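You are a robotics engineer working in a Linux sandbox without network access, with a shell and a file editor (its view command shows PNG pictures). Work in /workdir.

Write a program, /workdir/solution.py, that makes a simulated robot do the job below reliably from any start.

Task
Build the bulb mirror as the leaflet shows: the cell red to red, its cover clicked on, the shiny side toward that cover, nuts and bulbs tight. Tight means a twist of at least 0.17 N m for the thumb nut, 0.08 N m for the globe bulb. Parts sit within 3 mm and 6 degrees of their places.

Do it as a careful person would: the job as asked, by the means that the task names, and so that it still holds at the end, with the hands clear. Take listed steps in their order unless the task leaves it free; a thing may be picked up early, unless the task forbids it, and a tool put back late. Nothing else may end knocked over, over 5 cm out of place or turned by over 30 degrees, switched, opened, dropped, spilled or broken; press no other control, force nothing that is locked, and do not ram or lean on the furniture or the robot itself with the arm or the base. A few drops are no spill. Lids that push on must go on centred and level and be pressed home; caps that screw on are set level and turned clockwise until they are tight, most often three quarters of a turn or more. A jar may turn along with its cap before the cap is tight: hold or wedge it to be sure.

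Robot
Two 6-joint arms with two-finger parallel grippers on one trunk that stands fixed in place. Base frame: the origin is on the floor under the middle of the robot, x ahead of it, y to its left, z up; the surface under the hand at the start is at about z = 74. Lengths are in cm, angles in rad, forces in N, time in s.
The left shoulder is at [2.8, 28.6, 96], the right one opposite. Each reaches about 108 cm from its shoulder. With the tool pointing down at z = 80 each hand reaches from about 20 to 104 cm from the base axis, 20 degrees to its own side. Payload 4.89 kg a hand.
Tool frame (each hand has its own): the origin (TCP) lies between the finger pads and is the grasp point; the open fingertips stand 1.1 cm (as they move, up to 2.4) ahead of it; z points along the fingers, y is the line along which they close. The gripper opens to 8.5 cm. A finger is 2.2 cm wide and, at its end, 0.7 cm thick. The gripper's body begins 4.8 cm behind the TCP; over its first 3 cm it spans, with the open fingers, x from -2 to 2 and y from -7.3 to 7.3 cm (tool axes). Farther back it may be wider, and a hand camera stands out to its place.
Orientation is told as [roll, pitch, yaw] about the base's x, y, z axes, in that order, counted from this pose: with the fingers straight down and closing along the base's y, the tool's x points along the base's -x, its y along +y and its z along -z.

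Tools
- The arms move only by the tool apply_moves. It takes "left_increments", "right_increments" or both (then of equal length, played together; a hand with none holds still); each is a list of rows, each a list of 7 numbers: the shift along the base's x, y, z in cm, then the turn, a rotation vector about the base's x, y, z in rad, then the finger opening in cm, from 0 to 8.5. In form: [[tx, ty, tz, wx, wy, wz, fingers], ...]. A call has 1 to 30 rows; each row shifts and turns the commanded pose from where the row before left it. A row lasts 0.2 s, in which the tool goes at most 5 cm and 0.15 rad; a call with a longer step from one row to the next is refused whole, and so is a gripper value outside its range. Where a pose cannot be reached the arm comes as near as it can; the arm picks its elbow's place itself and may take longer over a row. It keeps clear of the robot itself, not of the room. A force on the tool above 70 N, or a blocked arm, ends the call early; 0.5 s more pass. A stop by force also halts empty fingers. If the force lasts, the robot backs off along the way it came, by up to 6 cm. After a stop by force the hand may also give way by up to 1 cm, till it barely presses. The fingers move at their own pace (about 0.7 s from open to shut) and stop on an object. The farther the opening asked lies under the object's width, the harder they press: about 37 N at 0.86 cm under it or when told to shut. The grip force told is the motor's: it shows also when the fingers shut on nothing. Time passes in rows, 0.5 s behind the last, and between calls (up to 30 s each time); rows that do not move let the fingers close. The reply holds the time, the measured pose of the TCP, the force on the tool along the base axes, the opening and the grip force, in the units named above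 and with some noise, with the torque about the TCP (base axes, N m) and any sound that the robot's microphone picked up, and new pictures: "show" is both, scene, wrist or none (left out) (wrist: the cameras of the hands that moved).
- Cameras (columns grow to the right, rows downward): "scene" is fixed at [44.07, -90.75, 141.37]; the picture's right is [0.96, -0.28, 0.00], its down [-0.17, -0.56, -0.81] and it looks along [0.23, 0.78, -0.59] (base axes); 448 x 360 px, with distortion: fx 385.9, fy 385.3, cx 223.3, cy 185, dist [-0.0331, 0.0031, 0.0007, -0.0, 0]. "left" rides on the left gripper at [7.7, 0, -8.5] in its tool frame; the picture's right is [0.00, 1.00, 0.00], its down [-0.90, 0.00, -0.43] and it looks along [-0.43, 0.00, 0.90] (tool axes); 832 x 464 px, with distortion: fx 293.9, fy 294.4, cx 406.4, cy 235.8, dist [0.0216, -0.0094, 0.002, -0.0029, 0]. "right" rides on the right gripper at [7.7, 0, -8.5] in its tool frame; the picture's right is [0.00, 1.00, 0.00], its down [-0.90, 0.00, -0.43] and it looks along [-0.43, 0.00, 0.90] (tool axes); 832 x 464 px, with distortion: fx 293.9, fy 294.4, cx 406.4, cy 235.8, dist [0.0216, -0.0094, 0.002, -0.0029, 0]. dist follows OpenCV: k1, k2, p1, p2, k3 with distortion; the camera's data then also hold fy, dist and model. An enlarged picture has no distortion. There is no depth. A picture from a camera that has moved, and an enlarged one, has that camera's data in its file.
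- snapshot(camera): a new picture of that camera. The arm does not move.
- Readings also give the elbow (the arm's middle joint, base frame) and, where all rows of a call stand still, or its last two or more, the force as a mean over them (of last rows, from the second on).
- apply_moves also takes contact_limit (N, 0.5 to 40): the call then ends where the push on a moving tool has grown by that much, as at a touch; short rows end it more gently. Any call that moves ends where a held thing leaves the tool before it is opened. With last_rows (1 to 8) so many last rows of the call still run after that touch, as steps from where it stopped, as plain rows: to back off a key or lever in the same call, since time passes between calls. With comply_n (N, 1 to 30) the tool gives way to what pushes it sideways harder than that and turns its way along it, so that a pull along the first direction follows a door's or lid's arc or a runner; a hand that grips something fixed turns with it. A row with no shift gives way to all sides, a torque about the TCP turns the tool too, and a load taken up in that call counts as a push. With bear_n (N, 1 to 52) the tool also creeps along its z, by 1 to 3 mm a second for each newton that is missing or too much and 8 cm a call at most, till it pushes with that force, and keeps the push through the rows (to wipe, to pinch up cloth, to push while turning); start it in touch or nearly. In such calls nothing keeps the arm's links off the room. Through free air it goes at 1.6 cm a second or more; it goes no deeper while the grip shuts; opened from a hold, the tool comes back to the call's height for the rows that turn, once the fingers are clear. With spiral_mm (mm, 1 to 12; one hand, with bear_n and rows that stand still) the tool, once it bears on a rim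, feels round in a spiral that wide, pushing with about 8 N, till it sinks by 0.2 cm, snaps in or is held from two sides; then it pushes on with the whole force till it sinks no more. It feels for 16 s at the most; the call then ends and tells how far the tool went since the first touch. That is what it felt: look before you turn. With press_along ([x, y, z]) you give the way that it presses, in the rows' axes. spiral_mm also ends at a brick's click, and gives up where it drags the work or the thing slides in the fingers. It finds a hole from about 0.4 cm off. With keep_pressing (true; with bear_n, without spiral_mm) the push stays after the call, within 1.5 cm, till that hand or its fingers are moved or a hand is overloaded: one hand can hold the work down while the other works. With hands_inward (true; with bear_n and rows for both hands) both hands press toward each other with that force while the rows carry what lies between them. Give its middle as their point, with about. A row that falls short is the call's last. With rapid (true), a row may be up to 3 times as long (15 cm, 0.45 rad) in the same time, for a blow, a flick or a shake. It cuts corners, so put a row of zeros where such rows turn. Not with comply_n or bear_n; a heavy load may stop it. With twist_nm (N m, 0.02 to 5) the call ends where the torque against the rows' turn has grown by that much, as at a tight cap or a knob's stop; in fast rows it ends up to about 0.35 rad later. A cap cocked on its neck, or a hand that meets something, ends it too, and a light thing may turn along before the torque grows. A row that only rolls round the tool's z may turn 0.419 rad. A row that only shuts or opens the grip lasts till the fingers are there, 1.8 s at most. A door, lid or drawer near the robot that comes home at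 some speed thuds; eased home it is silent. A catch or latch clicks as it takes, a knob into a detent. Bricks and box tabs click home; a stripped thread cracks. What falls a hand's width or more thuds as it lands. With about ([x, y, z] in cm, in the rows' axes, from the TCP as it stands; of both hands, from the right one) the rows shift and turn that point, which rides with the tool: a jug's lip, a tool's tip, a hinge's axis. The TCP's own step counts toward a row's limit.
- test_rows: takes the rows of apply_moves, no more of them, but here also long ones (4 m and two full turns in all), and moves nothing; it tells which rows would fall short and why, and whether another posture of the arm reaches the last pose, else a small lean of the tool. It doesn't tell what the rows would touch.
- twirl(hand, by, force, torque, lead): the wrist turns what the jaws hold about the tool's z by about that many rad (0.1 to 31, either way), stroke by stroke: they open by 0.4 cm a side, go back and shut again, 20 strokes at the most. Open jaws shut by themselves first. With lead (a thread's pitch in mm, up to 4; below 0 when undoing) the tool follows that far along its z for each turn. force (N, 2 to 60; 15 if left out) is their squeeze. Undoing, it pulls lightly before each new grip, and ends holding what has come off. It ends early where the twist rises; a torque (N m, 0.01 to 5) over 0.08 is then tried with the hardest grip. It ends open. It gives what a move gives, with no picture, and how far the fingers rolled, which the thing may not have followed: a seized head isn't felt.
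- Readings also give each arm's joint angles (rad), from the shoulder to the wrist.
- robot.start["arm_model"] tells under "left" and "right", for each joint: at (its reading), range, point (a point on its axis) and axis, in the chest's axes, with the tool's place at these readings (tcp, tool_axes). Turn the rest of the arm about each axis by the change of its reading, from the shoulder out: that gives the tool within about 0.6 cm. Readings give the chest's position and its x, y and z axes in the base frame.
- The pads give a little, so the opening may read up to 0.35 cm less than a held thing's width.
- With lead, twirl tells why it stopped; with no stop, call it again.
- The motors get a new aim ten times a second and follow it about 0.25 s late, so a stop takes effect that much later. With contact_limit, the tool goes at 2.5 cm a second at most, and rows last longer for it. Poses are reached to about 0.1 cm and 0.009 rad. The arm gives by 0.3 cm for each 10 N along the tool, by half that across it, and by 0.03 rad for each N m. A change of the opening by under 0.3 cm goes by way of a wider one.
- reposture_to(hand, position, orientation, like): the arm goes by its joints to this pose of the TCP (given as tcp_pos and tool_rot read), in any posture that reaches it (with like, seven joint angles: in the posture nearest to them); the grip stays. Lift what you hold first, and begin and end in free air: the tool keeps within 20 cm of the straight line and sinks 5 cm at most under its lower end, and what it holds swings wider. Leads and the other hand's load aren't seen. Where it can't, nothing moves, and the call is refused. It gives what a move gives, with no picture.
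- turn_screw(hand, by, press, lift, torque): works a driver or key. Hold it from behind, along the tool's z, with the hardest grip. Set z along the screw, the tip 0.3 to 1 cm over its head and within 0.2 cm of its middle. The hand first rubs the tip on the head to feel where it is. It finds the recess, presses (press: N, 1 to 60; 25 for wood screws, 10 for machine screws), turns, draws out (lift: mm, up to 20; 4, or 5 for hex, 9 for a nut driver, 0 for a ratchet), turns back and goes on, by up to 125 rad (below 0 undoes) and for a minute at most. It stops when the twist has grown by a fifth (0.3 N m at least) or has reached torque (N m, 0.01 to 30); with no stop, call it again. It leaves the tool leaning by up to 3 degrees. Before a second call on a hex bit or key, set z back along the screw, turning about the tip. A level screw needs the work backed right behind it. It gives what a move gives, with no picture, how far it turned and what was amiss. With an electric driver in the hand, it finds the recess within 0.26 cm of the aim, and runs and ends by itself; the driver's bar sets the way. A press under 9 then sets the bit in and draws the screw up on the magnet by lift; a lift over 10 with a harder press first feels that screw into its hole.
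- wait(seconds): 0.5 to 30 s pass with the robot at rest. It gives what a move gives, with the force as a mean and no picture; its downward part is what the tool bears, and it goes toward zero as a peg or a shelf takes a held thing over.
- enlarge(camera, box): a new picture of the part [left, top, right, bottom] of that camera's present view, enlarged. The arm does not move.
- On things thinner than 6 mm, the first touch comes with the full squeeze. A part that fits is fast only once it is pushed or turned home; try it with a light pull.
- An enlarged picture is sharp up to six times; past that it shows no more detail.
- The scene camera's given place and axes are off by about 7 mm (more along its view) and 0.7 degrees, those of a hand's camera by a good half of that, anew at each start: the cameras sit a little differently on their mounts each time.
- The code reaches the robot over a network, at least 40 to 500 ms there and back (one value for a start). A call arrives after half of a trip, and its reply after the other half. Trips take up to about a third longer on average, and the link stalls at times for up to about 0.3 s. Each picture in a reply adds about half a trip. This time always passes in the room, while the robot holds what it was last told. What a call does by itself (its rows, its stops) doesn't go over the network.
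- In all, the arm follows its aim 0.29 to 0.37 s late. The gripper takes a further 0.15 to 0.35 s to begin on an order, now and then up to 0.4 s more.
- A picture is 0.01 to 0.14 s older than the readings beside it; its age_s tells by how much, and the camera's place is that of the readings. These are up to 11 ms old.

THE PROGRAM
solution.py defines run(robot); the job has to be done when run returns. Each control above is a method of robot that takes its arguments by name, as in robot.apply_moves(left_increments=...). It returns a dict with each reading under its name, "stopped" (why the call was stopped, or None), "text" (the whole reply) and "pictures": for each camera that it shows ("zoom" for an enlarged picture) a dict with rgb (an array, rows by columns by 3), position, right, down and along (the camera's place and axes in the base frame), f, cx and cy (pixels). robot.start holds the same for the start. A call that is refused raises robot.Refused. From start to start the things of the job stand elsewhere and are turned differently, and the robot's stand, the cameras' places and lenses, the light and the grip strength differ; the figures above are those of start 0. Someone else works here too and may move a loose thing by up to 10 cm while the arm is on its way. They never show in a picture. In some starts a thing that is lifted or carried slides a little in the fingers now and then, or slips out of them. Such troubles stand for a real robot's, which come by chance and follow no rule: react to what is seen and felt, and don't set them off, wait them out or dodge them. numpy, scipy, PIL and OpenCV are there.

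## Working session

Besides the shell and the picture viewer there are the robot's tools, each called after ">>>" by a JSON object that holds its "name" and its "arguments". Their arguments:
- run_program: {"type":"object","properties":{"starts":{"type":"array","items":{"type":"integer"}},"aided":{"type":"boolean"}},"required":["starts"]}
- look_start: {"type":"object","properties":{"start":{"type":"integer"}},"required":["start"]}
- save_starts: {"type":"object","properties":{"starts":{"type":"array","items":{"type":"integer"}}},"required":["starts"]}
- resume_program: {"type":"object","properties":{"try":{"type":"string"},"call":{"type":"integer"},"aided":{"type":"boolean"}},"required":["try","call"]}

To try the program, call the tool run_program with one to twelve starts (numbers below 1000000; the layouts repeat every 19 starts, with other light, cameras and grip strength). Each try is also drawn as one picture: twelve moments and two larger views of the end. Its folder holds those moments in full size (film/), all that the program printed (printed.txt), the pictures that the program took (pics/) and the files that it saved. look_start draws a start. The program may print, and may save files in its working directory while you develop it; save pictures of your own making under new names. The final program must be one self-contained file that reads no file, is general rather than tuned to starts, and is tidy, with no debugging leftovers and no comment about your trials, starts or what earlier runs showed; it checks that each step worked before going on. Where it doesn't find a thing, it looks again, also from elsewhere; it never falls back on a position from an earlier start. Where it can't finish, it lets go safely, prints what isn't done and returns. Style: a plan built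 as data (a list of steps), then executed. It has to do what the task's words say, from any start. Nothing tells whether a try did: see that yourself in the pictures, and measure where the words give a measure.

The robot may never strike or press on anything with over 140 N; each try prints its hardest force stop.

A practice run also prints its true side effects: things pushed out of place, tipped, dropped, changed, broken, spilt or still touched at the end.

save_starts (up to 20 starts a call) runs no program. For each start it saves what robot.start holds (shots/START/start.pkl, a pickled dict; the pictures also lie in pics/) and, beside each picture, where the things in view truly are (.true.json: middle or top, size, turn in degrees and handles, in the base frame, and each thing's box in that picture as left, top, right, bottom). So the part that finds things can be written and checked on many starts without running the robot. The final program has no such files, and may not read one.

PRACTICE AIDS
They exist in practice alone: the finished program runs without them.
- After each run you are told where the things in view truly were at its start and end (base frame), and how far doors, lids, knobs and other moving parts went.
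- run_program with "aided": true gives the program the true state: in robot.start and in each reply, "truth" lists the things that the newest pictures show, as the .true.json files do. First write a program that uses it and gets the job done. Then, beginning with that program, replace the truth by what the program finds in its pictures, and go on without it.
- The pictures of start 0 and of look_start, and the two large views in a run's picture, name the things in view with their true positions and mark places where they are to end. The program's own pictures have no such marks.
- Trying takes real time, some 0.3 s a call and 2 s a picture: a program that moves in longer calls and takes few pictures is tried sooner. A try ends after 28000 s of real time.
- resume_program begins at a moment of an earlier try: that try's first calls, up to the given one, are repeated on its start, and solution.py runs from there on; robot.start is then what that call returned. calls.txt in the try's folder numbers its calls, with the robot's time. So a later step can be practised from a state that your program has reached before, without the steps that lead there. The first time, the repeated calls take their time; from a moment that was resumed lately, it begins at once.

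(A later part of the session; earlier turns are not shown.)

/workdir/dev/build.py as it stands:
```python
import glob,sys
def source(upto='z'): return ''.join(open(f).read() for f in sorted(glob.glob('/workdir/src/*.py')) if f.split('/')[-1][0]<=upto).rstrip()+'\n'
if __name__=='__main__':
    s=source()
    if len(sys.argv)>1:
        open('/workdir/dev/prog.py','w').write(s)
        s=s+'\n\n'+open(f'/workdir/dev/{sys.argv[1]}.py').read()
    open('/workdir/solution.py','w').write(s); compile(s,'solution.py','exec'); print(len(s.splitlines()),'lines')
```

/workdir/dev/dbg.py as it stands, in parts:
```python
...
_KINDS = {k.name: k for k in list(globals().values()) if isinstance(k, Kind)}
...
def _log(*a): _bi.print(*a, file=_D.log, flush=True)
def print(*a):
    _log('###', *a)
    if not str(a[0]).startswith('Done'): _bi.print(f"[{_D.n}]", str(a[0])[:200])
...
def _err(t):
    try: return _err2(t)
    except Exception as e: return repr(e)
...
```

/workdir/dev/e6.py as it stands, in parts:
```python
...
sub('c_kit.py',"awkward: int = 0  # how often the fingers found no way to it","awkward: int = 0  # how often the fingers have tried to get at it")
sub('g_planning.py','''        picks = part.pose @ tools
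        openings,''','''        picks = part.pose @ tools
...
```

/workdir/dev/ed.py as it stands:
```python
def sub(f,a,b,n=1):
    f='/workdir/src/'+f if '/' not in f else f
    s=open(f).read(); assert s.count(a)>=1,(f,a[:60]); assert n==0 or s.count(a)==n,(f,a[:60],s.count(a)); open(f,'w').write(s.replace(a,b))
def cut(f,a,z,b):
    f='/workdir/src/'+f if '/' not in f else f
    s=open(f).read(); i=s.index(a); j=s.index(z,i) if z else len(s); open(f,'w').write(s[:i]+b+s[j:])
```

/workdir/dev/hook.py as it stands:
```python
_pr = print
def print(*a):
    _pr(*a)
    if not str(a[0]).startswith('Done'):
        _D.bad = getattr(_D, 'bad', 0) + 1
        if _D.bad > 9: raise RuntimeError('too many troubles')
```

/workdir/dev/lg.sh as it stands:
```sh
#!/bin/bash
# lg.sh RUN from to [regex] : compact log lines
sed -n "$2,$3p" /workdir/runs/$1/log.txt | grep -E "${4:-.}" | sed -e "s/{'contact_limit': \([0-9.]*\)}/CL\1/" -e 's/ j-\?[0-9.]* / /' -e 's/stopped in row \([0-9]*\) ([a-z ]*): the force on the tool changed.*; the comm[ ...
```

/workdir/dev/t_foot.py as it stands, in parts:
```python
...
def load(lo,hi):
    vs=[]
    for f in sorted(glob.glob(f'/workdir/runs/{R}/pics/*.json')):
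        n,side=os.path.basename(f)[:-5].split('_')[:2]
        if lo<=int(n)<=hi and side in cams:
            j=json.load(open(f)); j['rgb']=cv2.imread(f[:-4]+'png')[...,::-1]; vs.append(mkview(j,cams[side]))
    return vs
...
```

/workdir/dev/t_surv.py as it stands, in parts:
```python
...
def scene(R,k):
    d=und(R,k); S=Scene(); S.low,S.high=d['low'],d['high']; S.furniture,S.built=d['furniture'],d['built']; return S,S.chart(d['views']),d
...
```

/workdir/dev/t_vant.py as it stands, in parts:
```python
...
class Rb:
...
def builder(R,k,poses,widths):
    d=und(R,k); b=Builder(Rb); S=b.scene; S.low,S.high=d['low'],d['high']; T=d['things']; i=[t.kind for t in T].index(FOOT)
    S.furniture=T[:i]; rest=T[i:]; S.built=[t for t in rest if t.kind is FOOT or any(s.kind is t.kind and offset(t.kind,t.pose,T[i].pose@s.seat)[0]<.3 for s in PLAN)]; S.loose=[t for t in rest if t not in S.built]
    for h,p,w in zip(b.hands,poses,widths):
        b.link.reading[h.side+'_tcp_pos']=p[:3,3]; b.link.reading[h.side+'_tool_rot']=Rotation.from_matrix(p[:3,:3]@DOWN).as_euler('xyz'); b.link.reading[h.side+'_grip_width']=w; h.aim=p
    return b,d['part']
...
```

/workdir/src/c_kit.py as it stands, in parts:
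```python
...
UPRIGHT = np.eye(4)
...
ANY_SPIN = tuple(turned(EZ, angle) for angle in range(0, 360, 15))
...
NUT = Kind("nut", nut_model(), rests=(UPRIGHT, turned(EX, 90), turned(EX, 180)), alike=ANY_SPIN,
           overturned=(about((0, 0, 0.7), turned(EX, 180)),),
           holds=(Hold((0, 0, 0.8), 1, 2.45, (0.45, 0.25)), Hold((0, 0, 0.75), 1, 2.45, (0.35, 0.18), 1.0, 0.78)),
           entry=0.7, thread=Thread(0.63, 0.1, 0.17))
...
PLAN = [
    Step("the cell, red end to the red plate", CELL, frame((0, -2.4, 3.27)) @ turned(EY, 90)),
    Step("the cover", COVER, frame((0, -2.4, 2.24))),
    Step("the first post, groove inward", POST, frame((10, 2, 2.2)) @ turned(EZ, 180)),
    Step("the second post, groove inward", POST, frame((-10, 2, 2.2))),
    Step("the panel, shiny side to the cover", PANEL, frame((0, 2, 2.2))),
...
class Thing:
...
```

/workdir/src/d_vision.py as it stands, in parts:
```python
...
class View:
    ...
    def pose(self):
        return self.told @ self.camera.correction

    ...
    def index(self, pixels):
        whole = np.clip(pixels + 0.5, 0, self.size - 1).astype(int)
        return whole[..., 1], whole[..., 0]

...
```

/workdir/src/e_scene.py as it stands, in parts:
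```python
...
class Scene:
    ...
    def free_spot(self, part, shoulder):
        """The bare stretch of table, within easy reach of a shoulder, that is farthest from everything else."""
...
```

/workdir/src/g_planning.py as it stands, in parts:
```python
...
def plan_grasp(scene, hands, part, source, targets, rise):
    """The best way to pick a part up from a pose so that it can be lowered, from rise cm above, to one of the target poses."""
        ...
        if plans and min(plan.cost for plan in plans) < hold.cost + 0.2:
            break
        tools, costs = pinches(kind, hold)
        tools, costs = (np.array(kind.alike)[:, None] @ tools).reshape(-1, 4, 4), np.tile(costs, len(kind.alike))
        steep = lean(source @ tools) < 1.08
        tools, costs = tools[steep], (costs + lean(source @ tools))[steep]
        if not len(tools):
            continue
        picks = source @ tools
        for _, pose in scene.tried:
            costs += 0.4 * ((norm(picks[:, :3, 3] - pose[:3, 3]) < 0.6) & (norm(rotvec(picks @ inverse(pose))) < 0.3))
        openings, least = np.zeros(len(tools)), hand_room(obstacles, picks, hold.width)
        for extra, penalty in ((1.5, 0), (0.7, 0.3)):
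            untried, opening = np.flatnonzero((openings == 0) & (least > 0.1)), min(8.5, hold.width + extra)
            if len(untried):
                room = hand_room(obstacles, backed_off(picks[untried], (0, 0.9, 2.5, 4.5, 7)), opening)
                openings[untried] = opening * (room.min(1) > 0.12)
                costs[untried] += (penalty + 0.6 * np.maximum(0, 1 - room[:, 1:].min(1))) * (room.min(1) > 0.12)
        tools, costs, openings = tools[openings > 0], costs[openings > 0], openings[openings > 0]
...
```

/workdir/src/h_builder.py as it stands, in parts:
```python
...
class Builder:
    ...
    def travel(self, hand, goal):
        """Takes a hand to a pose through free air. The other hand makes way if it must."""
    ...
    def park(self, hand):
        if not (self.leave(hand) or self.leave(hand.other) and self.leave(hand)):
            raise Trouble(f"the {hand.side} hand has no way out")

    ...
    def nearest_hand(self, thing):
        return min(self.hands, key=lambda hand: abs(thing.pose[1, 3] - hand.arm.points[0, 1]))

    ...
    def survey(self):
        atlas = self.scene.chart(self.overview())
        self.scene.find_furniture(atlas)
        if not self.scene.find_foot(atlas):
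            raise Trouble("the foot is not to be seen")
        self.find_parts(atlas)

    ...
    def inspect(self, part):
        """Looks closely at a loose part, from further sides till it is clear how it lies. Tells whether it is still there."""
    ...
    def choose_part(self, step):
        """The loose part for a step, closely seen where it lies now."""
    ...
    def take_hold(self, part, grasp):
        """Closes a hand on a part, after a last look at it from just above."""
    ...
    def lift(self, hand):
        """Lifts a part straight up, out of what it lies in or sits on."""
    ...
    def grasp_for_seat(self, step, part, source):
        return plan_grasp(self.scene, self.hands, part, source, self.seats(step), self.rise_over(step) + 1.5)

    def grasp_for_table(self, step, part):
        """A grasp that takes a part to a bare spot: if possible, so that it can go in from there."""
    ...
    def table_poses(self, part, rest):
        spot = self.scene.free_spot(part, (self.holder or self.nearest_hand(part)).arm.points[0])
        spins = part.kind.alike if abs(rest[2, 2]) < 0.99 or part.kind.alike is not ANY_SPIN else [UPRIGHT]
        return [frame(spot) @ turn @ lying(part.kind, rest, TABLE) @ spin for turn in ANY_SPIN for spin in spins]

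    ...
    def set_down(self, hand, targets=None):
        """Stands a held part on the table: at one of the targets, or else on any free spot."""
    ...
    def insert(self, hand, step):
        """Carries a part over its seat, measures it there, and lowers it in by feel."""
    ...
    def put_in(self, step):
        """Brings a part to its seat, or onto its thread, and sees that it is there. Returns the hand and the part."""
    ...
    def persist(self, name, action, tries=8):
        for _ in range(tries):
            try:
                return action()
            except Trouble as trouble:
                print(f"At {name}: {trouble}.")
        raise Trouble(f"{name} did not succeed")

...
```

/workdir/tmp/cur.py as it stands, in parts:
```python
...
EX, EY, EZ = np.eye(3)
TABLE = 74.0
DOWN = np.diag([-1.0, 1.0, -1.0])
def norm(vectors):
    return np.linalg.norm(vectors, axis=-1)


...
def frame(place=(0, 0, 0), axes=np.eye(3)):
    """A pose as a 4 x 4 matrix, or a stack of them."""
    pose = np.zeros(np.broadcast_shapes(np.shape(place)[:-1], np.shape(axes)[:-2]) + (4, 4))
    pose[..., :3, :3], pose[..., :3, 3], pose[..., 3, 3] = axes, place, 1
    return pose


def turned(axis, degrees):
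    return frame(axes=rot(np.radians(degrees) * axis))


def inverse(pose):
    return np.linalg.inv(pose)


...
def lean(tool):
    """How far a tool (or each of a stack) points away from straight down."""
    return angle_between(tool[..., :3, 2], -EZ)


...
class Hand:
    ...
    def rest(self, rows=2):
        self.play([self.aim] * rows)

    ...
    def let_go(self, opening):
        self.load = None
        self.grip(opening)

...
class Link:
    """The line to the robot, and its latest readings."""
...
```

```bash
cd /workdir && dev/lg.sh 019_start63 529 586 . 170 | grep -v snapshot | cut -c1-170 | head -60; sed -n 74,90p dev/fake.py; cat > dev/t_flip.py <<'EOF'
from t_vant import *
import time
Rb.start=pickle.load(open('/workdir/shots/63/start.pkl','rb'))
b,part=builder('019_start63',130,[frame((48,42,108),DOWN),frame((48,-42,108),DOWN)],[8.5,8.5]); step=PLAN[7]
for k in range(4):
    t0=time.time(); g=b.grasp_for_seat(step,part,part.pose); d=bool(g); g=g or b.grasp_for_table(step,part)
    print(part.pose[:3,3],part.pose[:3,2],'direct',d,g and (g.hand.side,g.cost,g.hold,g.opening,lean(part.pose@g.tool),lean(g.target@g.tool),g.target[:3,3],g.target[:3,2]),time.time()-t0)
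    if d or not g: break
    part.pose=g.target
EOF
cd dev; export OMP_NUM_THREADS=1 OPENBLAS_NUM_THREADS=1; python t_flip.py
```

```text
  GRASP120 nut right cost 0.51 hold0 open 4.0 lean 0.02/0.00
351 t726 r 30r  [57.84,-3.82,82.71] e0.05/0.011 F[0.4,-0.1,0.4] M[-0.02,0.01,-0.01] w3.96/0.1 take_hold>travel>follow  
352 t727 r 1r  [57.83,-3.83,82.72] e0.04/0.011 F[-0.1,0.0,-0.5] M[-0.02,0.0,0.02] w3.96/0.2 take_hold>travel>follow  
353 r enlarge [343,192,482,271] fetch>take_hold>look
  FIT121 nut 2v e0.93(115) c0.97 moved 0.09/1.0 at [57.93 -4.02 74.66] yaw 0.3 tilt 1.0 TRUE d[-0.03  0.02 -0.06] yaw 174.0 tilt 0 take_hold>refine>fit
  FIT122 nut 2v e0.93(115) c0.97 moved 0.09/1.0 at [57.93 -4.02 74.66] yaw 0.3 tilt 1.0 TRUE d[-0.03  0.02 -0.06] yaw 174.0 tilt 0 take_hold>refine>fit
354 t728 r 2r  [57.93,-3.88,81.25] e0.03/0.011 F[-1.2,0.4,0.5] M[-0.03,0.01,0.04] w3.96/0.0 fetch>take_hold  
355 t731 r 10r CL6 [57.9,-4.02,76.84] e0.09/0.011 F[-0.1,0.5,-0.2] M[-0.01,-0.04,0.0] w3.96/0.1 fetch>take_hold  
356 t733 r 3r  [57.89,-4.02,76.85] e0.03/0.011 F[-0.1,0.5,0.8] M[0.01,-0.02,0.04] w2.41/22.8 take_hold>pinch>grip  
357 t735 r 5r CL15 [57.97,-4.04,78.28] e0.09/0.011 F[0.0,0.0,-0.5] M[-0.01,-0.01,0.01] w2.41/22.9 fetch>lift  
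358 t736 r 3r  [57.95,-4.04,79.81] e0.02/0.011 F[0.0,-0.5,-1.5] M[0.0,-0.03,0.0] w2.41/22.8 fetch>lift  
359 t738 r 12r  [58.01,-4.06,93.97] e9.34/0.148 F[-0.8,-1.5,-0.3] M[0.0,-0.02,0.03] w0.0/18.7 insert>travel>follow STOP 7  the held thing left the 
### At the second nut: the nut is not in the fingers any more.
360 t744 l 24r  [51.04,43.91,112.05] e0.11/0.007 F[-0.2,0.7,0.8] M[-0.04,0.01,0.01] w8.54/0.2 overview>travel>follow  
362 t746 r 3r  [57.97,-4.06,93.95] e0.04/0.000 F[-0.2,-0.7,0.0] M[0.04,0.01,0.01] w8.53/0.0 survey>overview>grip  
363 t748 r 7r  [50.91,-10.09,111.98] e0.13/0.006 F[0.5,0.3,-0.3] M[0.02,-0.03,0.03] w8.53/0.0 overview>travel>follow  
365 t751 l 8r  [76.96,43.94,112.05] e0.09/0.006 F[0.4,-0.2,-0.8] M[0.07,0.05,-0.02] w8.54/0.0 overview>travel>follow  
367 t754 r 8r  [77.1,-10.1,112.09] e0.17/0.005 F[-1.2,0.1,0.0] M[0.0,0.0,0.03] w8.53/0.0 overview>travel>follow  
369 t756 r 10r  [76.92,-43.92,111.84] e0.20/0.004 F[0.2,0.0,0.4] M[0.03,0.0,0.0] w8.53/0.1 overview>travel>follow  
371 t759 l 10r  [76.92,10.08,111.89] e0.16/0.006 F[-0.4,-0.2,-0.2] M[0.01,0.03,-0.02] w8.54/0.0 overview>travel>follow  
373 t762 r 8r  [50.95,-43.77,112.12] e0.26/0.005 F[0.3,0.2,0.4] M[-0.01,0.02,-0.02] w8.53/0.1 overview>travel>follow  
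375 t764 l 8r  [51.03,10.09,112.02] e0.10/0.008 F[-0.2,-0.4,0.4] M[0.01,-0.03,0.01] w8.54/0.1 overview>travel>follow  
  SURVEY123 11s
     leaflet at [80.32 -4.55 82.99] yaw -85.2 tilt 30.0 TRUE d[-5.32 -0.55  4.31] yaw -85.0 tilt 0
     frame tray at [47.57 32.4  75.75] yaw -80.5 tilt 0.0 TRUE d[ 0.03  0.   -0.05] yaw -81.0 tilt 0
     bulb tray at [ 48.58 -25.73  75.  ] yaw -91.3 tilt 0.0 TRUE d[-0.08 -0.27  0.  ] yaw -90.0 tilt 0
     foot at [42.34  5.69 82.15] yaw 174.1 tilt 0.0 TRUE d[-0.04  0.01  0.05] yaw 174.0 tilt 0
     cell at [42.58  8.08 77.27] yaw -19.1 tilt 90.0 TRUE d[0.02 0.02 0.03] yaw 174.0 tilt 11
     cover at [42.58  8.08 77.49] yaw 174.1 tilt 0.0 TRUE d[0.02 0.02 0.01] yaw -6.0 tilt 0
     post at [32.38  4.7  81.7 ] yaw -5.9 tilt 0.0 TRUE d[ 0.02 -0.    0.  ] yaw -6.0 tilt 0
     post at [51.88  2.7  81.7 ] yaw 174.1 tilt 0.0 TRUE d[ 0.02 -0.   -0.  ] yaw 174.0 tilt 0
     panel at [42.13  3.7  81.65] yaw 174.1 tilt 0.0 TRUE d[ 0.07 -0.   -0.05] yaw 174.0 tilt 0
     light bar at [42.13  3.7  88.8 ] yaw 174.1 tilt 0.0 TRUE d[-0.03 -0.   -0.  ] yaw 174.0 tilt 0
     nut at [32.19  4.72 89.6 ] yaw 174.1 tilt 0.0 TRUE d[ 0.01 -0.02 -0.  ] yaw 146.0 tilt 0
     bulb at [ 53.1  -13.14  76.27] yaw 0.0 tilt 0.0 TRUE d[-0.   -0.06 -0.07] yaw 54.0 tilt 0
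     bulb at [ 66.58 -41.71  76.27] yaw -0.1 tilt 6.4 TRUE d[-0.08 -0.09 -0.07] yaw -144.0 tilt 0
     bulb at [ 48.67 -27.29  76.67] yaw 0.0 tilt 0.0 TRUE d[-0.07 -0.01  0.03] yaw 64.0 tilt 0
     nut at [61.59 -8.29 74.42] yaw 0.1 tilt 4.0 TRUE d[ 0.01 -0.11  0.18] yaw -138.0 tilt 180
377 r enlarge [586,50,724,127] choose_part>inspect>look
  FIT124 nut 1v e0.80(57) c0.94 moved 0.14/1.5 at [61.5  -8.24 74.32] yaw 0.1 tilt 2.5 TRUE d[ 0.1  -0.16  0.28] yaw -138.0 tilt 180 inspect>best_reading>fit
  FIT125 nut 1v e0.93(73) c0.94 moved 0.12/2.0 at [61.53 -8.19 74.55] yaw 0.1 tilt 178.0 TRUE d[ 0.07 -0.21  0.05] yaw -138.0 tilt 180 inspect>best_reading>fit
378 t797 l 10r  [48.05,42.03,108.05] e0.08/0.009 F[-0.2,0.1,-0.7] M[0.01,-0.01,0.02] w8.54/0.0 park>leave>follow  
379 t802 r 21r  [50.64,10.85,95.34] e0.22/0.009 F[0.6,0.4,-0.1] M[0.0,0.01,0.0] w8.53/0.2 vantage>travel>follow  
380 r enlarge [337,161,475,239] choose_part>inspect>look
  FIT126 nut 2v e0.85(114) c0.97 moved 0.10/3.0 at [61.52 -8.25 74.37] yaw 0.0 tilt 1.0 TRUE d[ 0.08 -0.15  0.23] yaw -138.0 tilt 180 inspect>best_reading>fit
  FIT127 nut 2v e0.87(148) c0.97 moved 0.12/3.7 at [61.52 -8.25 74.64] yaw 0.1 tilt 179.6 TRUE d[ 0.08 -0.15 -0.04] yaw -138.0 tilt 180 inspect>best_reading>fit
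  FIT128 nut 10v e0.81(241) c0.88 moved 0.02/1.2 at [61.53 -8.26 74.63] yaw 0.1 tilt 179.1 TRUE d[ 0.07 -0.14 -0.03] yaw -138.0 tilt 180 inspect>refine>fit
  FIT129 nut 10v e0.81(241) c0.88 moved 0.02/0.8 at [61.53 -8.26 74.64] yaw 0.1 tilt 179.4 TRUE d[ 0.07 -0.14 -0.04] yaw -138.0 tilt 180 inspect>refine>fit
  GRASP130 nut None
### The nut cannot go in as it lies; it is set down elsewhere first.
    def parts(b,a): b.scene.loose=[t for t in T if t.kind.holds and t not in b.scene.built]
    Scene.find_table,Scene.find_furniture,Scene.find_foot,Builder.find_parts=table,furn,foot,parts; Scene.chart=lambda s,v:None
    def init(b,r): INIT(b,r); r.bind(b)
    def plan(sc,hands,part,*a):
        t0=time.time(); g=PG(sc,hands,part,*a)
        print(f'  grasp {part.kind.name}',g and f'{g.hand.side} cost {g.cost:.2f} hold{part.kind.holds.index(g.hold)} open {g.opening:.1f} lean {lean(part.pose@g.tool):.2f}/{lean(g.target@g.tool):.2f}',f'{time.time()-t0:.1f}s t={robot.t:.0f} calls {robot.calls} pics {robot.pics} cpu {time.time()-T0:.0f}'); return g
    Builder.__init__=init; cur.plan_grasp=plan; T0=time.time(); cur.print=lambda m:m.startswith('Done') or print(m)
    try: run(robot)
    except Exception: traceback.print_exc()
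    print(f'end t={robot.t:.0f} calls {robot.calls} pics {robot.pics} cpu {time.time()-T0:.0f}')
INIT,PG=Builder.__init__,plan_grasp
if __name__=='__main__':
    if sys.argv[1]=='prep':
        for n in map(int,sys.argv[2:]):
            T=scene_of(n)[2]; tr=truth(n); NAMES['mirror panel']=PANEL; o=''
            for t in T[4:]:
                sk=t.skin(); c=(sk.min(0)+sk.max(0))/2; d=min([norm(u['centre']-c) for u in tr if NAMES[u['name']] is t.kind]+[99])
[61.52 -8.25 75.27] [ 0.01 -0.01 -1.  ] direct False ('right', np.float64(1.0632120757489485), Hold(point=(0, 0, 0.8), across=1, width=2.45, depths=(0.45, 0.25), cost=0.0, aside=0.0), np.float64(3.95), np.float64(0.011274554903403355), np.float64(2.0000888986069337e-06), array([ 80.  , -38.  ,  75.27]), array([-0., -0., -1.])) 45.7414436340332
[ 80.   -38.    75.27] [-0. -0. -1.] direct False ('right', np.float64(3.9004834940569615), Hold(point=(0, 0, 0.75), across=1, width=2.45, depths=(0.35, 0.18), cost=1.0, aside=0.78), np.float64(3.95), np.float64(1.0471975511977518), np.float64(0.5235987756017635), array([ 80.57, -38.57,  75.23]), array([-0.71,  0.71,  0.  ])) 50.776026248931885
[ 80.57 -38.57  75.23] [-0.71  0.71  0.  ] direct True ('right', np.float64(4.054948065416956), Hold(point=(0, 0, 0.75), across=1, width=2.45, depths=(0.35, 0.18), cost=1.0, aside=0.78), np.float64(3.95), np.float64(0.7378120299699377), np.float64(0.8726028629453545), array([52.08,  2.68, 89.6 ]), array([-0.,  0.,  1.])) 2.767642021179199
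```

```bash
cd /workdir && sed -n 355,362p runs/019_start63/calls.txt | cut -c1-150; cat > tmp/e.py <<'EOF'
import sys; sys.path.insert(0,'/workdir/dev')
from ed import *
sub('g_planning.py','''        picks = source @ tools
        for _, pose in scene.tried:''','''        picks = source @ tools
        costs += np.abs(picks[:, 2, 1])
        for _, pose in scene.tried:''')
EOF
python tmp/e.py; cp dev/hook.py dev/hook_plain.py; cat > dev/hook_resume.py <<'EOF'
# needs _RES = dict(run=, k=, start=, first=)
class _U(_pickle.Unpickler):
    def persistent_load(s, p):
        c = s.__dict__.setdefault('c', {})
        if p[0] == 'kind': return _KINDS[p[1]]
        if p[0] == 'thing': return c.setdefault(p[1], Thing(_KINDS[p[2]], p[3]))
        if p[0] == 'view': return (p[9], p[3], p[4])
def _und(k): return _U(open(f"/workdir/runs/{_RES['run']}/dump/{k}.pkl", 'rb')).load()
_li = Link.__init__
def _linit(s, robot):
    f = f"/workdir/runs/{_RES['run']}/dump/start.pkl"
    first = _pickle.load(open(f if _os.path.exists(f) else f"/workdir/shots/{_RES['start']}/start.pkl", 'rb'))
    class R: start = first
    _li(s, R); s.robot = robot; s.reading.update({k: v for k, v in robot.start.items() if k != 'pictures'})
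    for h in s.hands: h.aim, h.opening = h.pose, min(8.5, h.width)
    s.strength = _RES.get('strength', 22)
Link.__init__ = _linit
def _prepare(s, plan):
    d = _und(_RES['k']); S = s.scene; S.low, S.high, S.furniture, S.built = d['low'], d['high'], d['furniture'], d['built']
    s.missing = d['missing']; s.fallen.add(NUT); s.surveys = 1
    for side, corr, tone in d['views']:
        c = s.hands[side == 'right'].camera; c.correction, c.table_tone = corr, tone
Builder.prepare = _prepare
_perf = Builder.perform
def _perform(s, step):
    if _RES['first'] <= PLAN.index(step) < _RES.get('last', 99): _perf(s, step)
Builder.perform = _perform
EOF
cat dev/hook_plain.py > dev/hook.py; echo "_RES = dict(run='019_start63', k=123, start=63, first=7, last=8)" >> dev/hook.py; cat dev/hook_resume.py >> dev/hook.py; python dev/build.py dbg
```

```text
355 731.0 s apply_moves
356 732.9 s apply_moves
357 734.6 s apply_moves
358 735.9 s apply_moves
359 738.2 s apply_moves
360 743.8 s apply_moves
361 743.9 s snapshot
362 746.2 s apply_moves
2250 lines
```

>>> {"name": "resume_program", "arguments": {"try": "019_start63", "call": 360, "aided": true}}

```text
start 63: the program ran to its end; ended at 1089 s after 144 calls; force stops 0; side effects: none; picture: runs/021_start63/film.png
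truly, at the start (base frame, cm): mirror foot middle [42.5, 5.7, 82.2], turned 174.0 degrees; grooved post middle [48.3, 39.6, 80.0], turned -171.0 degrees; grooved post middle [50.4, 25.8, 80.0], turned -171.0 degrees; mirror panel middle [56.7, 33.8, 79.9], turned -81.0 degrees; light bar middle [41.3, 47.2, 75.6], turned -160.0 degrees; battery cell middle [41.9, -20.0, 75.4], turned -90.0 degrees; battery cover middle [39.7, -30.6, 75.7], turned -89.0 degrees; thumb nut middle [57.9, -4.0, 74.6], turned 174.0 degrees; thumb nut middle [37.4, -5.4, 74.6], turned 174.0 degrees; globe bulb middle [53.1, -13.2, 76.2], turned 54.0 degrees; globe bulb middle [48.6, -27.3, 76.7], turned 64.0 degrees; globe bulb middle [66.5, -41.8, 76.2], turned -144.0 degrees; mirror leaflet middle [75.0, -5.1, 87.3], turned -85.0 degrees; bulb tray middle [48.5, -26.0, 75.0], turned -90.0 degrees; frame tray middle [47.6, 32.4, 75.7], turned -81.0 degrees
truly, at the end (base frame, cm): mirror foot middle [42.3, 5.8, 82.2], turned 175.0 degrees; grooved post middle [51.8, 3.0, 81.7], turned 175.0 degrees; grooved post middle [32.3, 4.8, 81.7], turned -5.0 degrees; mirror panel middle [42.1, 3.9, 81.6], turned 175.0 degrees; light bar middle [42.1, 3.9, 88.8], turned 175.0 degrees; battery cover middle [42.6, 8.2, 77.7], turned -5.0 degrees; thumb nut middle [57.0, -4.3, 74.6], turned 174.0 degrees; thumb nut middle [52.1, 2.9, 89.6], turned 151.0 degrees; globe bulb middle [53.1, -13.2, 76.2], turned 54.0 degrees; globe bulb middle [48.6, -27.3, 76.7], turned 64.0 degrees; globe bulb middle [66.5, -41.8, 76.2], turned -144.0 degrees; frame tray middle [47.6, 32.4, 75.7], turned -81.0 degrees; bulb tray middle [48.5, -26.0, 75.0], turned -90.0 degrees
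[27] At the second nut: the nut is not in the fingers any more.
calls 144 robot 1088s real 662s cpu 148s built 9
```

```bash
cd /workdir && grep -E "^###|SURVEY|GRASP|^     (nut|cover|foot)|lift|STOP 7" runs/021_start63/log.txt | cut -c1-170 | head -50; head -3 runs/021_start63/calls.txt; ls runs | tail -3
```

```text
### Done: the cell, red end to the red plate.
### Done: the cover.
### Done: the first post, groove inward.
### Done: the second post, groove inward.
### Done: the panel, shiny side to the cover.
### Done: the light bar.
### Done: the first nut.
  SURVEY1 12s
     foot at [42.4   5.73 82.15] yaw 174.3 tilt 0.0 TRUE d[-0.   -0.13  0.05] yaw 174.0 tilt 0
     cover at [42.64  8.12 77.49] yaw 174.3 tilt 0.0 TRUE d[ 0.06 -0.12  0.21] yaw -6.0 tilt 3
     nut at [32.25  4.73 89.6 ] yaw 174.3 tilt 0.0 TRUE d[  5.15 -10.13 -15.  ] yaw 174.0 tilt 0
     nut at [56.94 -4.33 74.73] yaw -0.0 tilt 2.8 TRUE d[ 0.06  0.03 -0.13] yaw 168.0 tilt 0
  GRASP8 nut right cost 0.52 hold0 open 4.0 lean 0.02/0.00
27 t817 r 5r {'contact_limit': 15} [57.12, -4.27, 78.39] e0.08/0.003 F[-0.2, -1.2, -0.7] M[-0.02, -0.01, 0.01] w0.0/17.6 j0.429 fetch>lift STOP 5  the held thing left the
### At the second nut: the nut is not in the fingers any more.
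  SURVEY11 20s
     foot at [42.37  5.67 82.15] yaw 174.3 tilt 0.0 TRUE d[ 0.03 -0.07  0.05] yaw 174.0 tilt 0
     cover at [42.61  8.06 77.49] yaw 174.3 tilt 0.0 TRUE d[ 0.09 -0.06  0.21] yaw -6.0 tilt 3
     nut at [32.22  4.68 89.6 ] yaw 174.3 tilt 0.0 TRUE d[  5.18 -10.08 -15.  ] yaw 174.0 tilt 0
     nut at [37.37 -5.48 74.61] yaw 0.0 tilt 1.0 TRUE d[ 0.03  0.08 -0.01] yaw 174.0 tilt 0
  GRASP20 nut right cost 0.50 hold0 open 4.0 lean 0.03/0.00
54 t904 r 5r {'contact_limit': 15} [37.31, -5.44, 78.37] e0.08/0.004 F[-0.1, 0.3, -0.3] M[0.04, -0.03, -0.05] w2.41/22.7 j-0.204 fetch>lift  
55 t906 r 3r  [37.32, -5.44, 79.8] e0.06/0.004 F[0.2, 0.1, 0.8] M[-0.01, -0.02, -0.01] w2.41/23.1 j-0.204 fetch>lift  
### Done: the second nut.
### Done: the middle bulb.
### Done: the second bulb.
### Done: the third bulb.
1 2.7 s apply_moves
2 2.7 s snapshot
3 5.2 s apply_moves
019_start46
019_start63
021_start63
```

View /workdir/runs/021_start63/film.png

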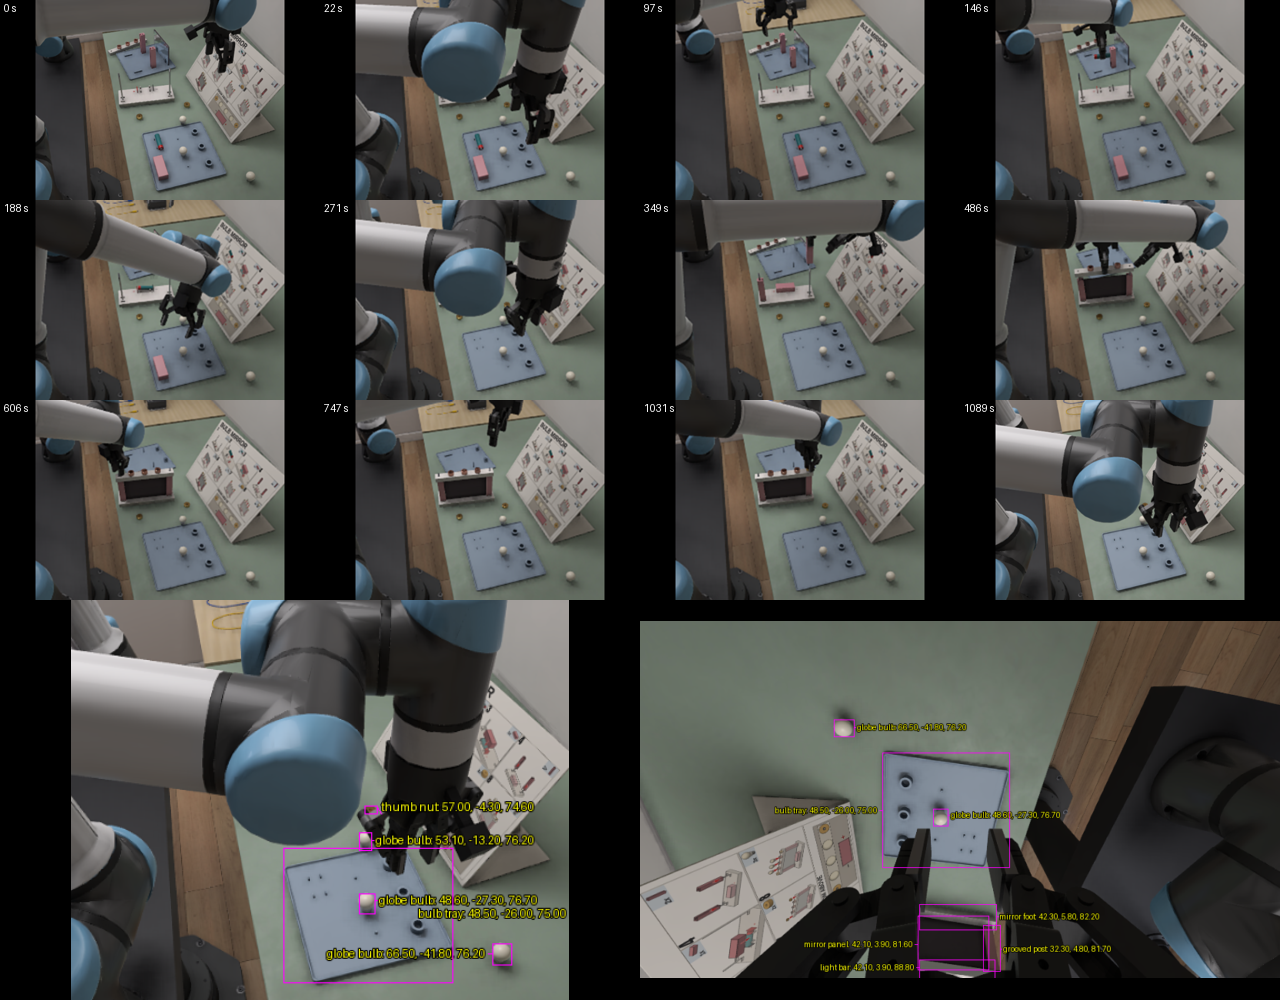

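```bash
cd /workdir && cat > dev/hook_flip.py <<'EOF'
_START = int(_os.getcwd().split('start')[-1])
def _upset(s, step, degrees, height):
    part = s.choose_part(step)
    for attempt in range(2):
        spot = s.scene.free_spot(part, s.nearest_hand(part).arm.points[0])
        targets = [frame(spot + (TABLE + height) * EZ) @ turn @ turned(EX, degrees) @ spin for turn in ANY_SPIN for spin in ANY_SPIN]
        g = plan_grasp(s.scene, s.hands, part, part.pose, targets, 3.0)
        if g: break
        g = plan_grasp(s.scene, s.hands, part, part.pose, s.table_poses(part, UPRIGHT), 3.0)
        s.take_hold(part, g); s.lift(g.hand); s.set_down(g.hand, [g.target]); s.inspect(part)
    s.take_hold(part, g); s.lift(g.hand); s.travel(g.hand, g.target @ inverse(g.hand.held))
    _log('  UPSET', _err(part)); g.hand.let_go(5); g.hand.rest(10); s.scene.loose.remove(part); s.fallen.add(NUT)
    s.park(g.hand); s.survey()
def _perform(s, step):
    if step is PLAN[6]:
        keep = [p for p in s.scene.loose if p.kind is NUT]
        s.persist('upset', lambda: _upset(s, step, 110, 3.0), 3)
        for p in s.scene.loose:
            if p.kind is NUT and any(norm(p.middle - q.middle) < .5 for q in keep): p.awkward = 1
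        def go():
            for p in s.scene.loose:
                if p.kind is NUT and any(norm(p.middle - q.middle) < .5 and q.pose[2, 2] > .9 and q.views for q in keep): p.awkward = 1
            h, p = s.put_in(step); _bi.print('IN', _err(p))
        s.persist(step.name, go)
Builder.perform = _perform
EOF
cat dev/hook_plain.py dev/hook_flip.py > dev/hook.py; python dev/build.py dbg
```

```text
2250 lines
```

>>> {"name": "run_program", "arguments": {"starts": [2,7,13,20], "aided": true}}

```text
start 2: the program ran to its end; ended at 416 s after 130 calls; force stops 0; side effects: none; picture: runs/022_start2/film.png
truly, at the start (base frame, cm): mirror foot middle [60.5, 7.0, 82.2], turned -90.0 degrees; grooved post middle [62.9, 44.7, 80.0], turned 176.0 degrees; grooved post middle [62.0, 30.7, 80.0], turned 176.0 degrees; mirror panel middle [69.8, 37.3, 79.9], turned -94.0 degrees; light bar middle [50.7, 35.5, 76.7], turned -90.0 degrees; battery cell middle [53.0, -17.8, 75.4], turned -96.0 degrees; battery cover middle [46.7, -3.6, 75.2], turned -29.0 degrees; thumb nut middle [68.7, -12.2, 74.9], turned 70.0 degrees; thumb nut middle [61.8, -7.5, 74.6], turned 84.0 degrees; globe bulb middle [51.2, 8.9, 76.2], turned -116.0 degrees; globe bulb middle [67.7, -20.7, 76.7], turned -86.0 degrees; globe bulb middle [68.8, -1.3, 76.2], turned -175.0 degrees; frame tray middle [60.7, 37.8, 75.7], turned -94.0 degrees; bulb tray middle [59.0, -24.4, 75.0], turned -96.0 degrees; mirror leaflet middle [84.7, 4.8, 87.3], turned -90.0 degrees
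truly, at the end (base frame, cm): mirror foot middle [60.5, 7.0, 82.2], turned -90.0 degrees; grooved post middle [62.9, 44.7, 80.0], turned 176.0 degrees; grooved post middle [62.0, 30.7, 80.0], turned 176.0 degrees; mirror panel middle [69.8, 37.3, 79.9], turned -94.0 degrees; light bar middle [50.7, 35.5, 76.7], turned -90.0 degrees; battery cell middle [53.0, -17.8, 75.4], turned -96.0 degrees; battery cover middle [46.7, -3.6, 75.2], turned -29.0 degrees; thumb nut middle [62.5, -3.0, 90.2], turned 70.0 degrees; thumb nut middle [50.9, -47.9, 75.2], turned 46.0 degrees; globe bulb middle [51.2, 8.9, 76.2], turned -116.0 degrees; globe bulb middle [67.7, -20.7, 76.7], turned -86.0 degrees; globe bulb middle [68.8, -1.3, 76.2], turned -175.0 degrees; frame tray middle [60.7, 37.8, 75.7], turned -94.0 degrees; bulb tray middle [59.0, -24.4, 75.0], turned -96.0 degrees
[84] The nut is looked for anew.
IN at [62.48 -3.04 90.27] yaw 0.2 tilt 1.8 TRUE d[ 0.02  0.04 -0.07] yaw 70.0 tilt 0
calls 130 robot 416s real 684s cpu 217s built 1

start 7: the program ran to its end; ended at 832 s after 235 calls; force stops 0; side effects: none; picture: runs/022_start7/film.png
truly, at the start (base frame, cm): mirror foot middle [61.3, 14.1, 82.2], turned -58.0 degrees; grooved post middle [71.0, 49.8, 80.0], turned -173.0 degrees; grooved post middle [72.8, 35.9, 80.0], turned -173.0 degrees; mirror panel middle [79.2, 43.8, 79.9], turned -83.0 degrees; light bar middle [73.8, 57.6, 75.6], turned 180.0 degrees; battery cell middle [61.9, -10.0, 75.4], turned -90.0 degrees; battery cover middle [52.7, -11.3, 75.2], turned 65.0 degrees; thumb nut middle [81.6, 13.5, 74.6], turned 56.0 degrees; thumb nut middle [61.2, -26.6, 75.2], turned -149.0 degrees; globe bulb middle [94.0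, -18.1, 76.2], turned 3.0 degrees; globe bulb middle [79.2, 7.7, 76.2], turned -61.0 degrees; globe bulb middle [76.0, -31.1, 76.2], turned -2.0 degrees; bulb tray middle [68.5, -16.0, 75.0], turned -90.0 degrees; frame tray middle [70.1, 42.6, 75.7], turned -83.0 degrees
truly, at the end (base frame, cm): mirror foot middle [61.3, 14.1, 82.2], turned -58.0 degrees; grooved post middle [71.0, 49.8, 80.0], turned -173.0 degrees; grooved post middle [72.8, 35.9, 80.0], turned -173.0 degrees; mirror panel middle [79.2, 43.8, 79.9], turned -83.0 degrees; light bar middle [73.8, 57.6, 75.6], turned 180.0 degrees; battery cell middle [61.9, -10.0, 75.4], turned -90.0 degrees; battery cover middle [52.7, -11.3, 75.2], turned 65.0 degrees; thumb nut middle [74.0, 20.2, 75.2], turned -135.0 degrees; thumb nut middle [61.2, -26.6, 75.2], turned -149.0 degrees; globe bulb middle [94.0, -18.1, 76.2], turned 3.0 degrees; globe bulb middle [79.2, 7.7, 76.2], turned -61.0 degrees; globe bulb middle [76.0, -31.1, 76.2], turned -2.0 degrees; mirror leaflet middle [95.2, 13.2, 87.3], turned -89.0 degrees; frame tray middle [70.1, 42.6, 75.7], turned -83.0 degrees; bulb tray middle [68.5, -16.0, 75.0], turned -90.0 degrees
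[106] The nut is looked for anew.
[129] The nut is looked for anew.
[136] One view is left out: there is no free way for the right hand.
[139] One view is left out: there is no free way for the left hand.
[148] The nut is looked for anew.
[170] The nut is looked for anew.
[191] The nut is looked for anew.
[208] At the first nut: no loose nut is to be seen.
[214] The nut is looked for anew.
[235] The nut is looked for anew.
, line 29, in go
  File "solution.py", line 2008, in put_in
    part = hand.load if hand else self.choose_part(step)
                                  ~~~~~~~~~~~~~~~~^^^^^^
  File "solution.py", line 1723, in choose_part
    print(f"The {step.kind.name} is looked for anew.")
    ~~~~~^^^^^^^^^^^^^^^^^^^^^^^^^^^^^^^^^^^^^^^^^^^^^
  File "<string>", line 6, in print
RuntimeError: too many troubles

calls 235 robot 830s real 1204s cpu 439s built 1

start 13: the program ran to its end; ended at 703 s after 212 calls; force stops 0; side effects: none; picture: runs/022_start13/film.png
truly, at the start (base frame, cm): mirror foot middle [65.3, 11.1, 82.2], turned 86.0 degrees; grooved post middle [60.7, 49.1, 80.0], turned -174.0 degrees; grooved post middle [62.0, 35.2, 80.0], turned -174.0 degrees; mirror panel middle [68.7, 42.8, 79.9], turned -84.0 degrees; light bar middle [52.2, 20.0, 76.1], turned -100.0 degrees; battery cell middle [52.1, -9.4, 75.4], turned -88.0 degrees; battery cover middle [54.8, -37.3, 75.2], turned 169.0 degrees; thumb nut middle [49.7, 0.9, 74.6], turned -9.0 degrees; thumb nut middle [80.9, -29.4, 74.6], turned -132.0 degrees; globe bulb middle [43.3, -23.9, 76.2], turned -171.0 degrees; globe bulb middle [52.3, -17.4, 76.7], turned 84.0 degrees; globe bulb middle [47.7, -6.6, 75.8], turned -83.0 degrees; bulb tray middle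 [59.0, -15.1, 75.0], turned -88.0 degrees; frame tray middle [59.5, 42.0, 75.7], turned -84.0 degrees; mirror leaflet middle [85.8, 8.4, 87.3], turned -91.0 degrees
truly, at the end (base frame, cm): mirror foot middle [65.3, 11.1, 82.2], turned 86.0 degrees; grooved post middle [60.7, 49.1, 80.0], turned -174.0 degrees; grooved post middle [62.0, 35.2, 80.0], turned -174.0 degrees; mirror panel middle [68.7, 42.8, 79.9], turned -84.0 degrees; light bar middle [52.2, 20.0, 76.1], turned -100.0 degrees; battery cell middle [52.1, -9.4, 75.4], turned -88.0 degrees; battery cover middle [54.8, -37.3, 75.2], turned 169.0 degrees; thumb nut middle [48.8, 4.0, 75.2], turned -136.0 degrees; thumb nut middle [80.9, -29.4, 74.6], turned -132.0 degrees; globe bulb middle [43.3, -23.9, 76.2], turned -171.0 degrees; globe bulb middle [52.3, -17.4, 76.7], turned 84.0 degrees; globe bulb middle [47.7, -6.6, 75.8], turned -83.0 degrees; bulb tray middle [59.0, -15.1, 75.0], turned -88.0 degrees; mirror leaflet middle [85.8, 8.4, 87.3], turned -91.0 degrees; frame tray middle [59.5, 42.0, 75.7], turned -84.0 degrees
[85] The nut is looked for anew.
[107] The nut is looked for anew.
[114] One view is left out: there is no free way for the right hand.
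[117] One view is left out: there is no free way for the left hand.
[126] The nut is looked for anew.
[147] The nut is looked for anew.
[169] The nut is looked for anew.
[185] At the first nut: no loose nut is to be seen.
[190] The nut is looked for anew.
[212] The nut is looked for anew.
, line 29, in go
  File "solution.py", line 2008, in put_in
    part = hand.load if hand else self.choose_part(step)
                                  ~~~~~~~~~~~~~~~~^^^^^^
  File "solution.py", line 1723, in choose_part
    print(f"The {step.kind.name} is looked for anew.")
    ~~~~~^^^^^^^^^^^^^^^^^^^^^^^^^^^^^^^^^^^^^^^^^^^^^
  File "<string>", line 6, in print
RuntimeError: too many troubles

calls 212 robot 702s real 1085s cpu 400s built 1

start 20: the program ran to its end; ended at 378 s after 130 calls; force stops 0; side effects: none; picture: runs/022_start20/film.png
truly, at the start (base frame, cm): mirror foot middle [64.8, 2.1, 82.2], turned -154.0 degrees; grooved post middle [71.8, 34.3, 80.0], turned -177.0 degrees; grooved post middle [72.5, 20.3, 80.0], turned -177.0 degrees; mirror panel middle [79.5, 27.6, 79.9], turned -87.0 degrees; light bar middle [59.8, 27.1, 76.7], turned -63.0 degrees; battery cell middle [63.2, -18.2, 75.4], turned -85.0 degrees; battery cover middle [52.6, -22.0, 75.2], turned 111.0 degrees; thumb nut middle [53.6, -36.5, 74.6], turned -124.0 degrees; thumb nut middle [60.4, -26.6, 75.1], turned -99.0 degrees; globe bulb middle [59.7, -36.4, 77.1], turned -20.0 degrees; globe bulb middle [75.2, -13.6, 76.7], turned -4.0 degrees; globe bulb middle [81.6, 0.1, 76.2], turned -92.0 degrees; frame tray middle [70.3, 27.2, 75.7], turned -87.0 degrees; bulb tray middle [70.3, -23.6, 75.0], turned -85.0 degrees; mirror leaflet middle [95.8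, -2.2, 87.3], turned -87.0 degrees
truly, at the end (base frame, cm): mirror foot middle [64.8, 2.1, 82.2], turned -154.0 degrees; grooved post middle [71.8, 34.3, 80.0], turned -177.0 degrees; grooved post middle [72.5, 20.3, 80.0], turned -177.0 degrees; mirror panel middle [79.5, 27.6, 79.9], turned -87.0 degrees; light bar middle [59.8, 27.1, 76.7], turned -63.0 degrees; battery cell middle [63.2, -18.2, 75.4], turned -85.0 degrees; battery cover middle [52.6, -22.0, 75.2], turned 111.0 degrees; thumb nut middle [56.7, -4.1, 90.2], turned -82.0 degrees; thumb nut middle [67.8, -47.8, 75.2], turned -105.0 degrees; globe bulb middle [59.7, -36.4, 77.1], turned -20.0 degrees; globe bulb middle [75.2, -13.6, 76.7], turned -4.0 degrees; globe bulb middle [81.6, 0.1, 76.2], turned -92.0 degrees; frame tray middle [70.3, 27.2, 75.7], turned -87.0 degrees; bulb tray middle [70.3, -23.6, 75.0], turned -85.0 degrees
[82] The nut is looked for anew.
IN at [56.72 -4.13 90.24] yaw 41.2 tilt 0.8 TRUE d[-0.02  0.03 -0.04] yaw -82.0 tilt 0
calls 130 robot 378s real 651s cpu 202s built 1
```

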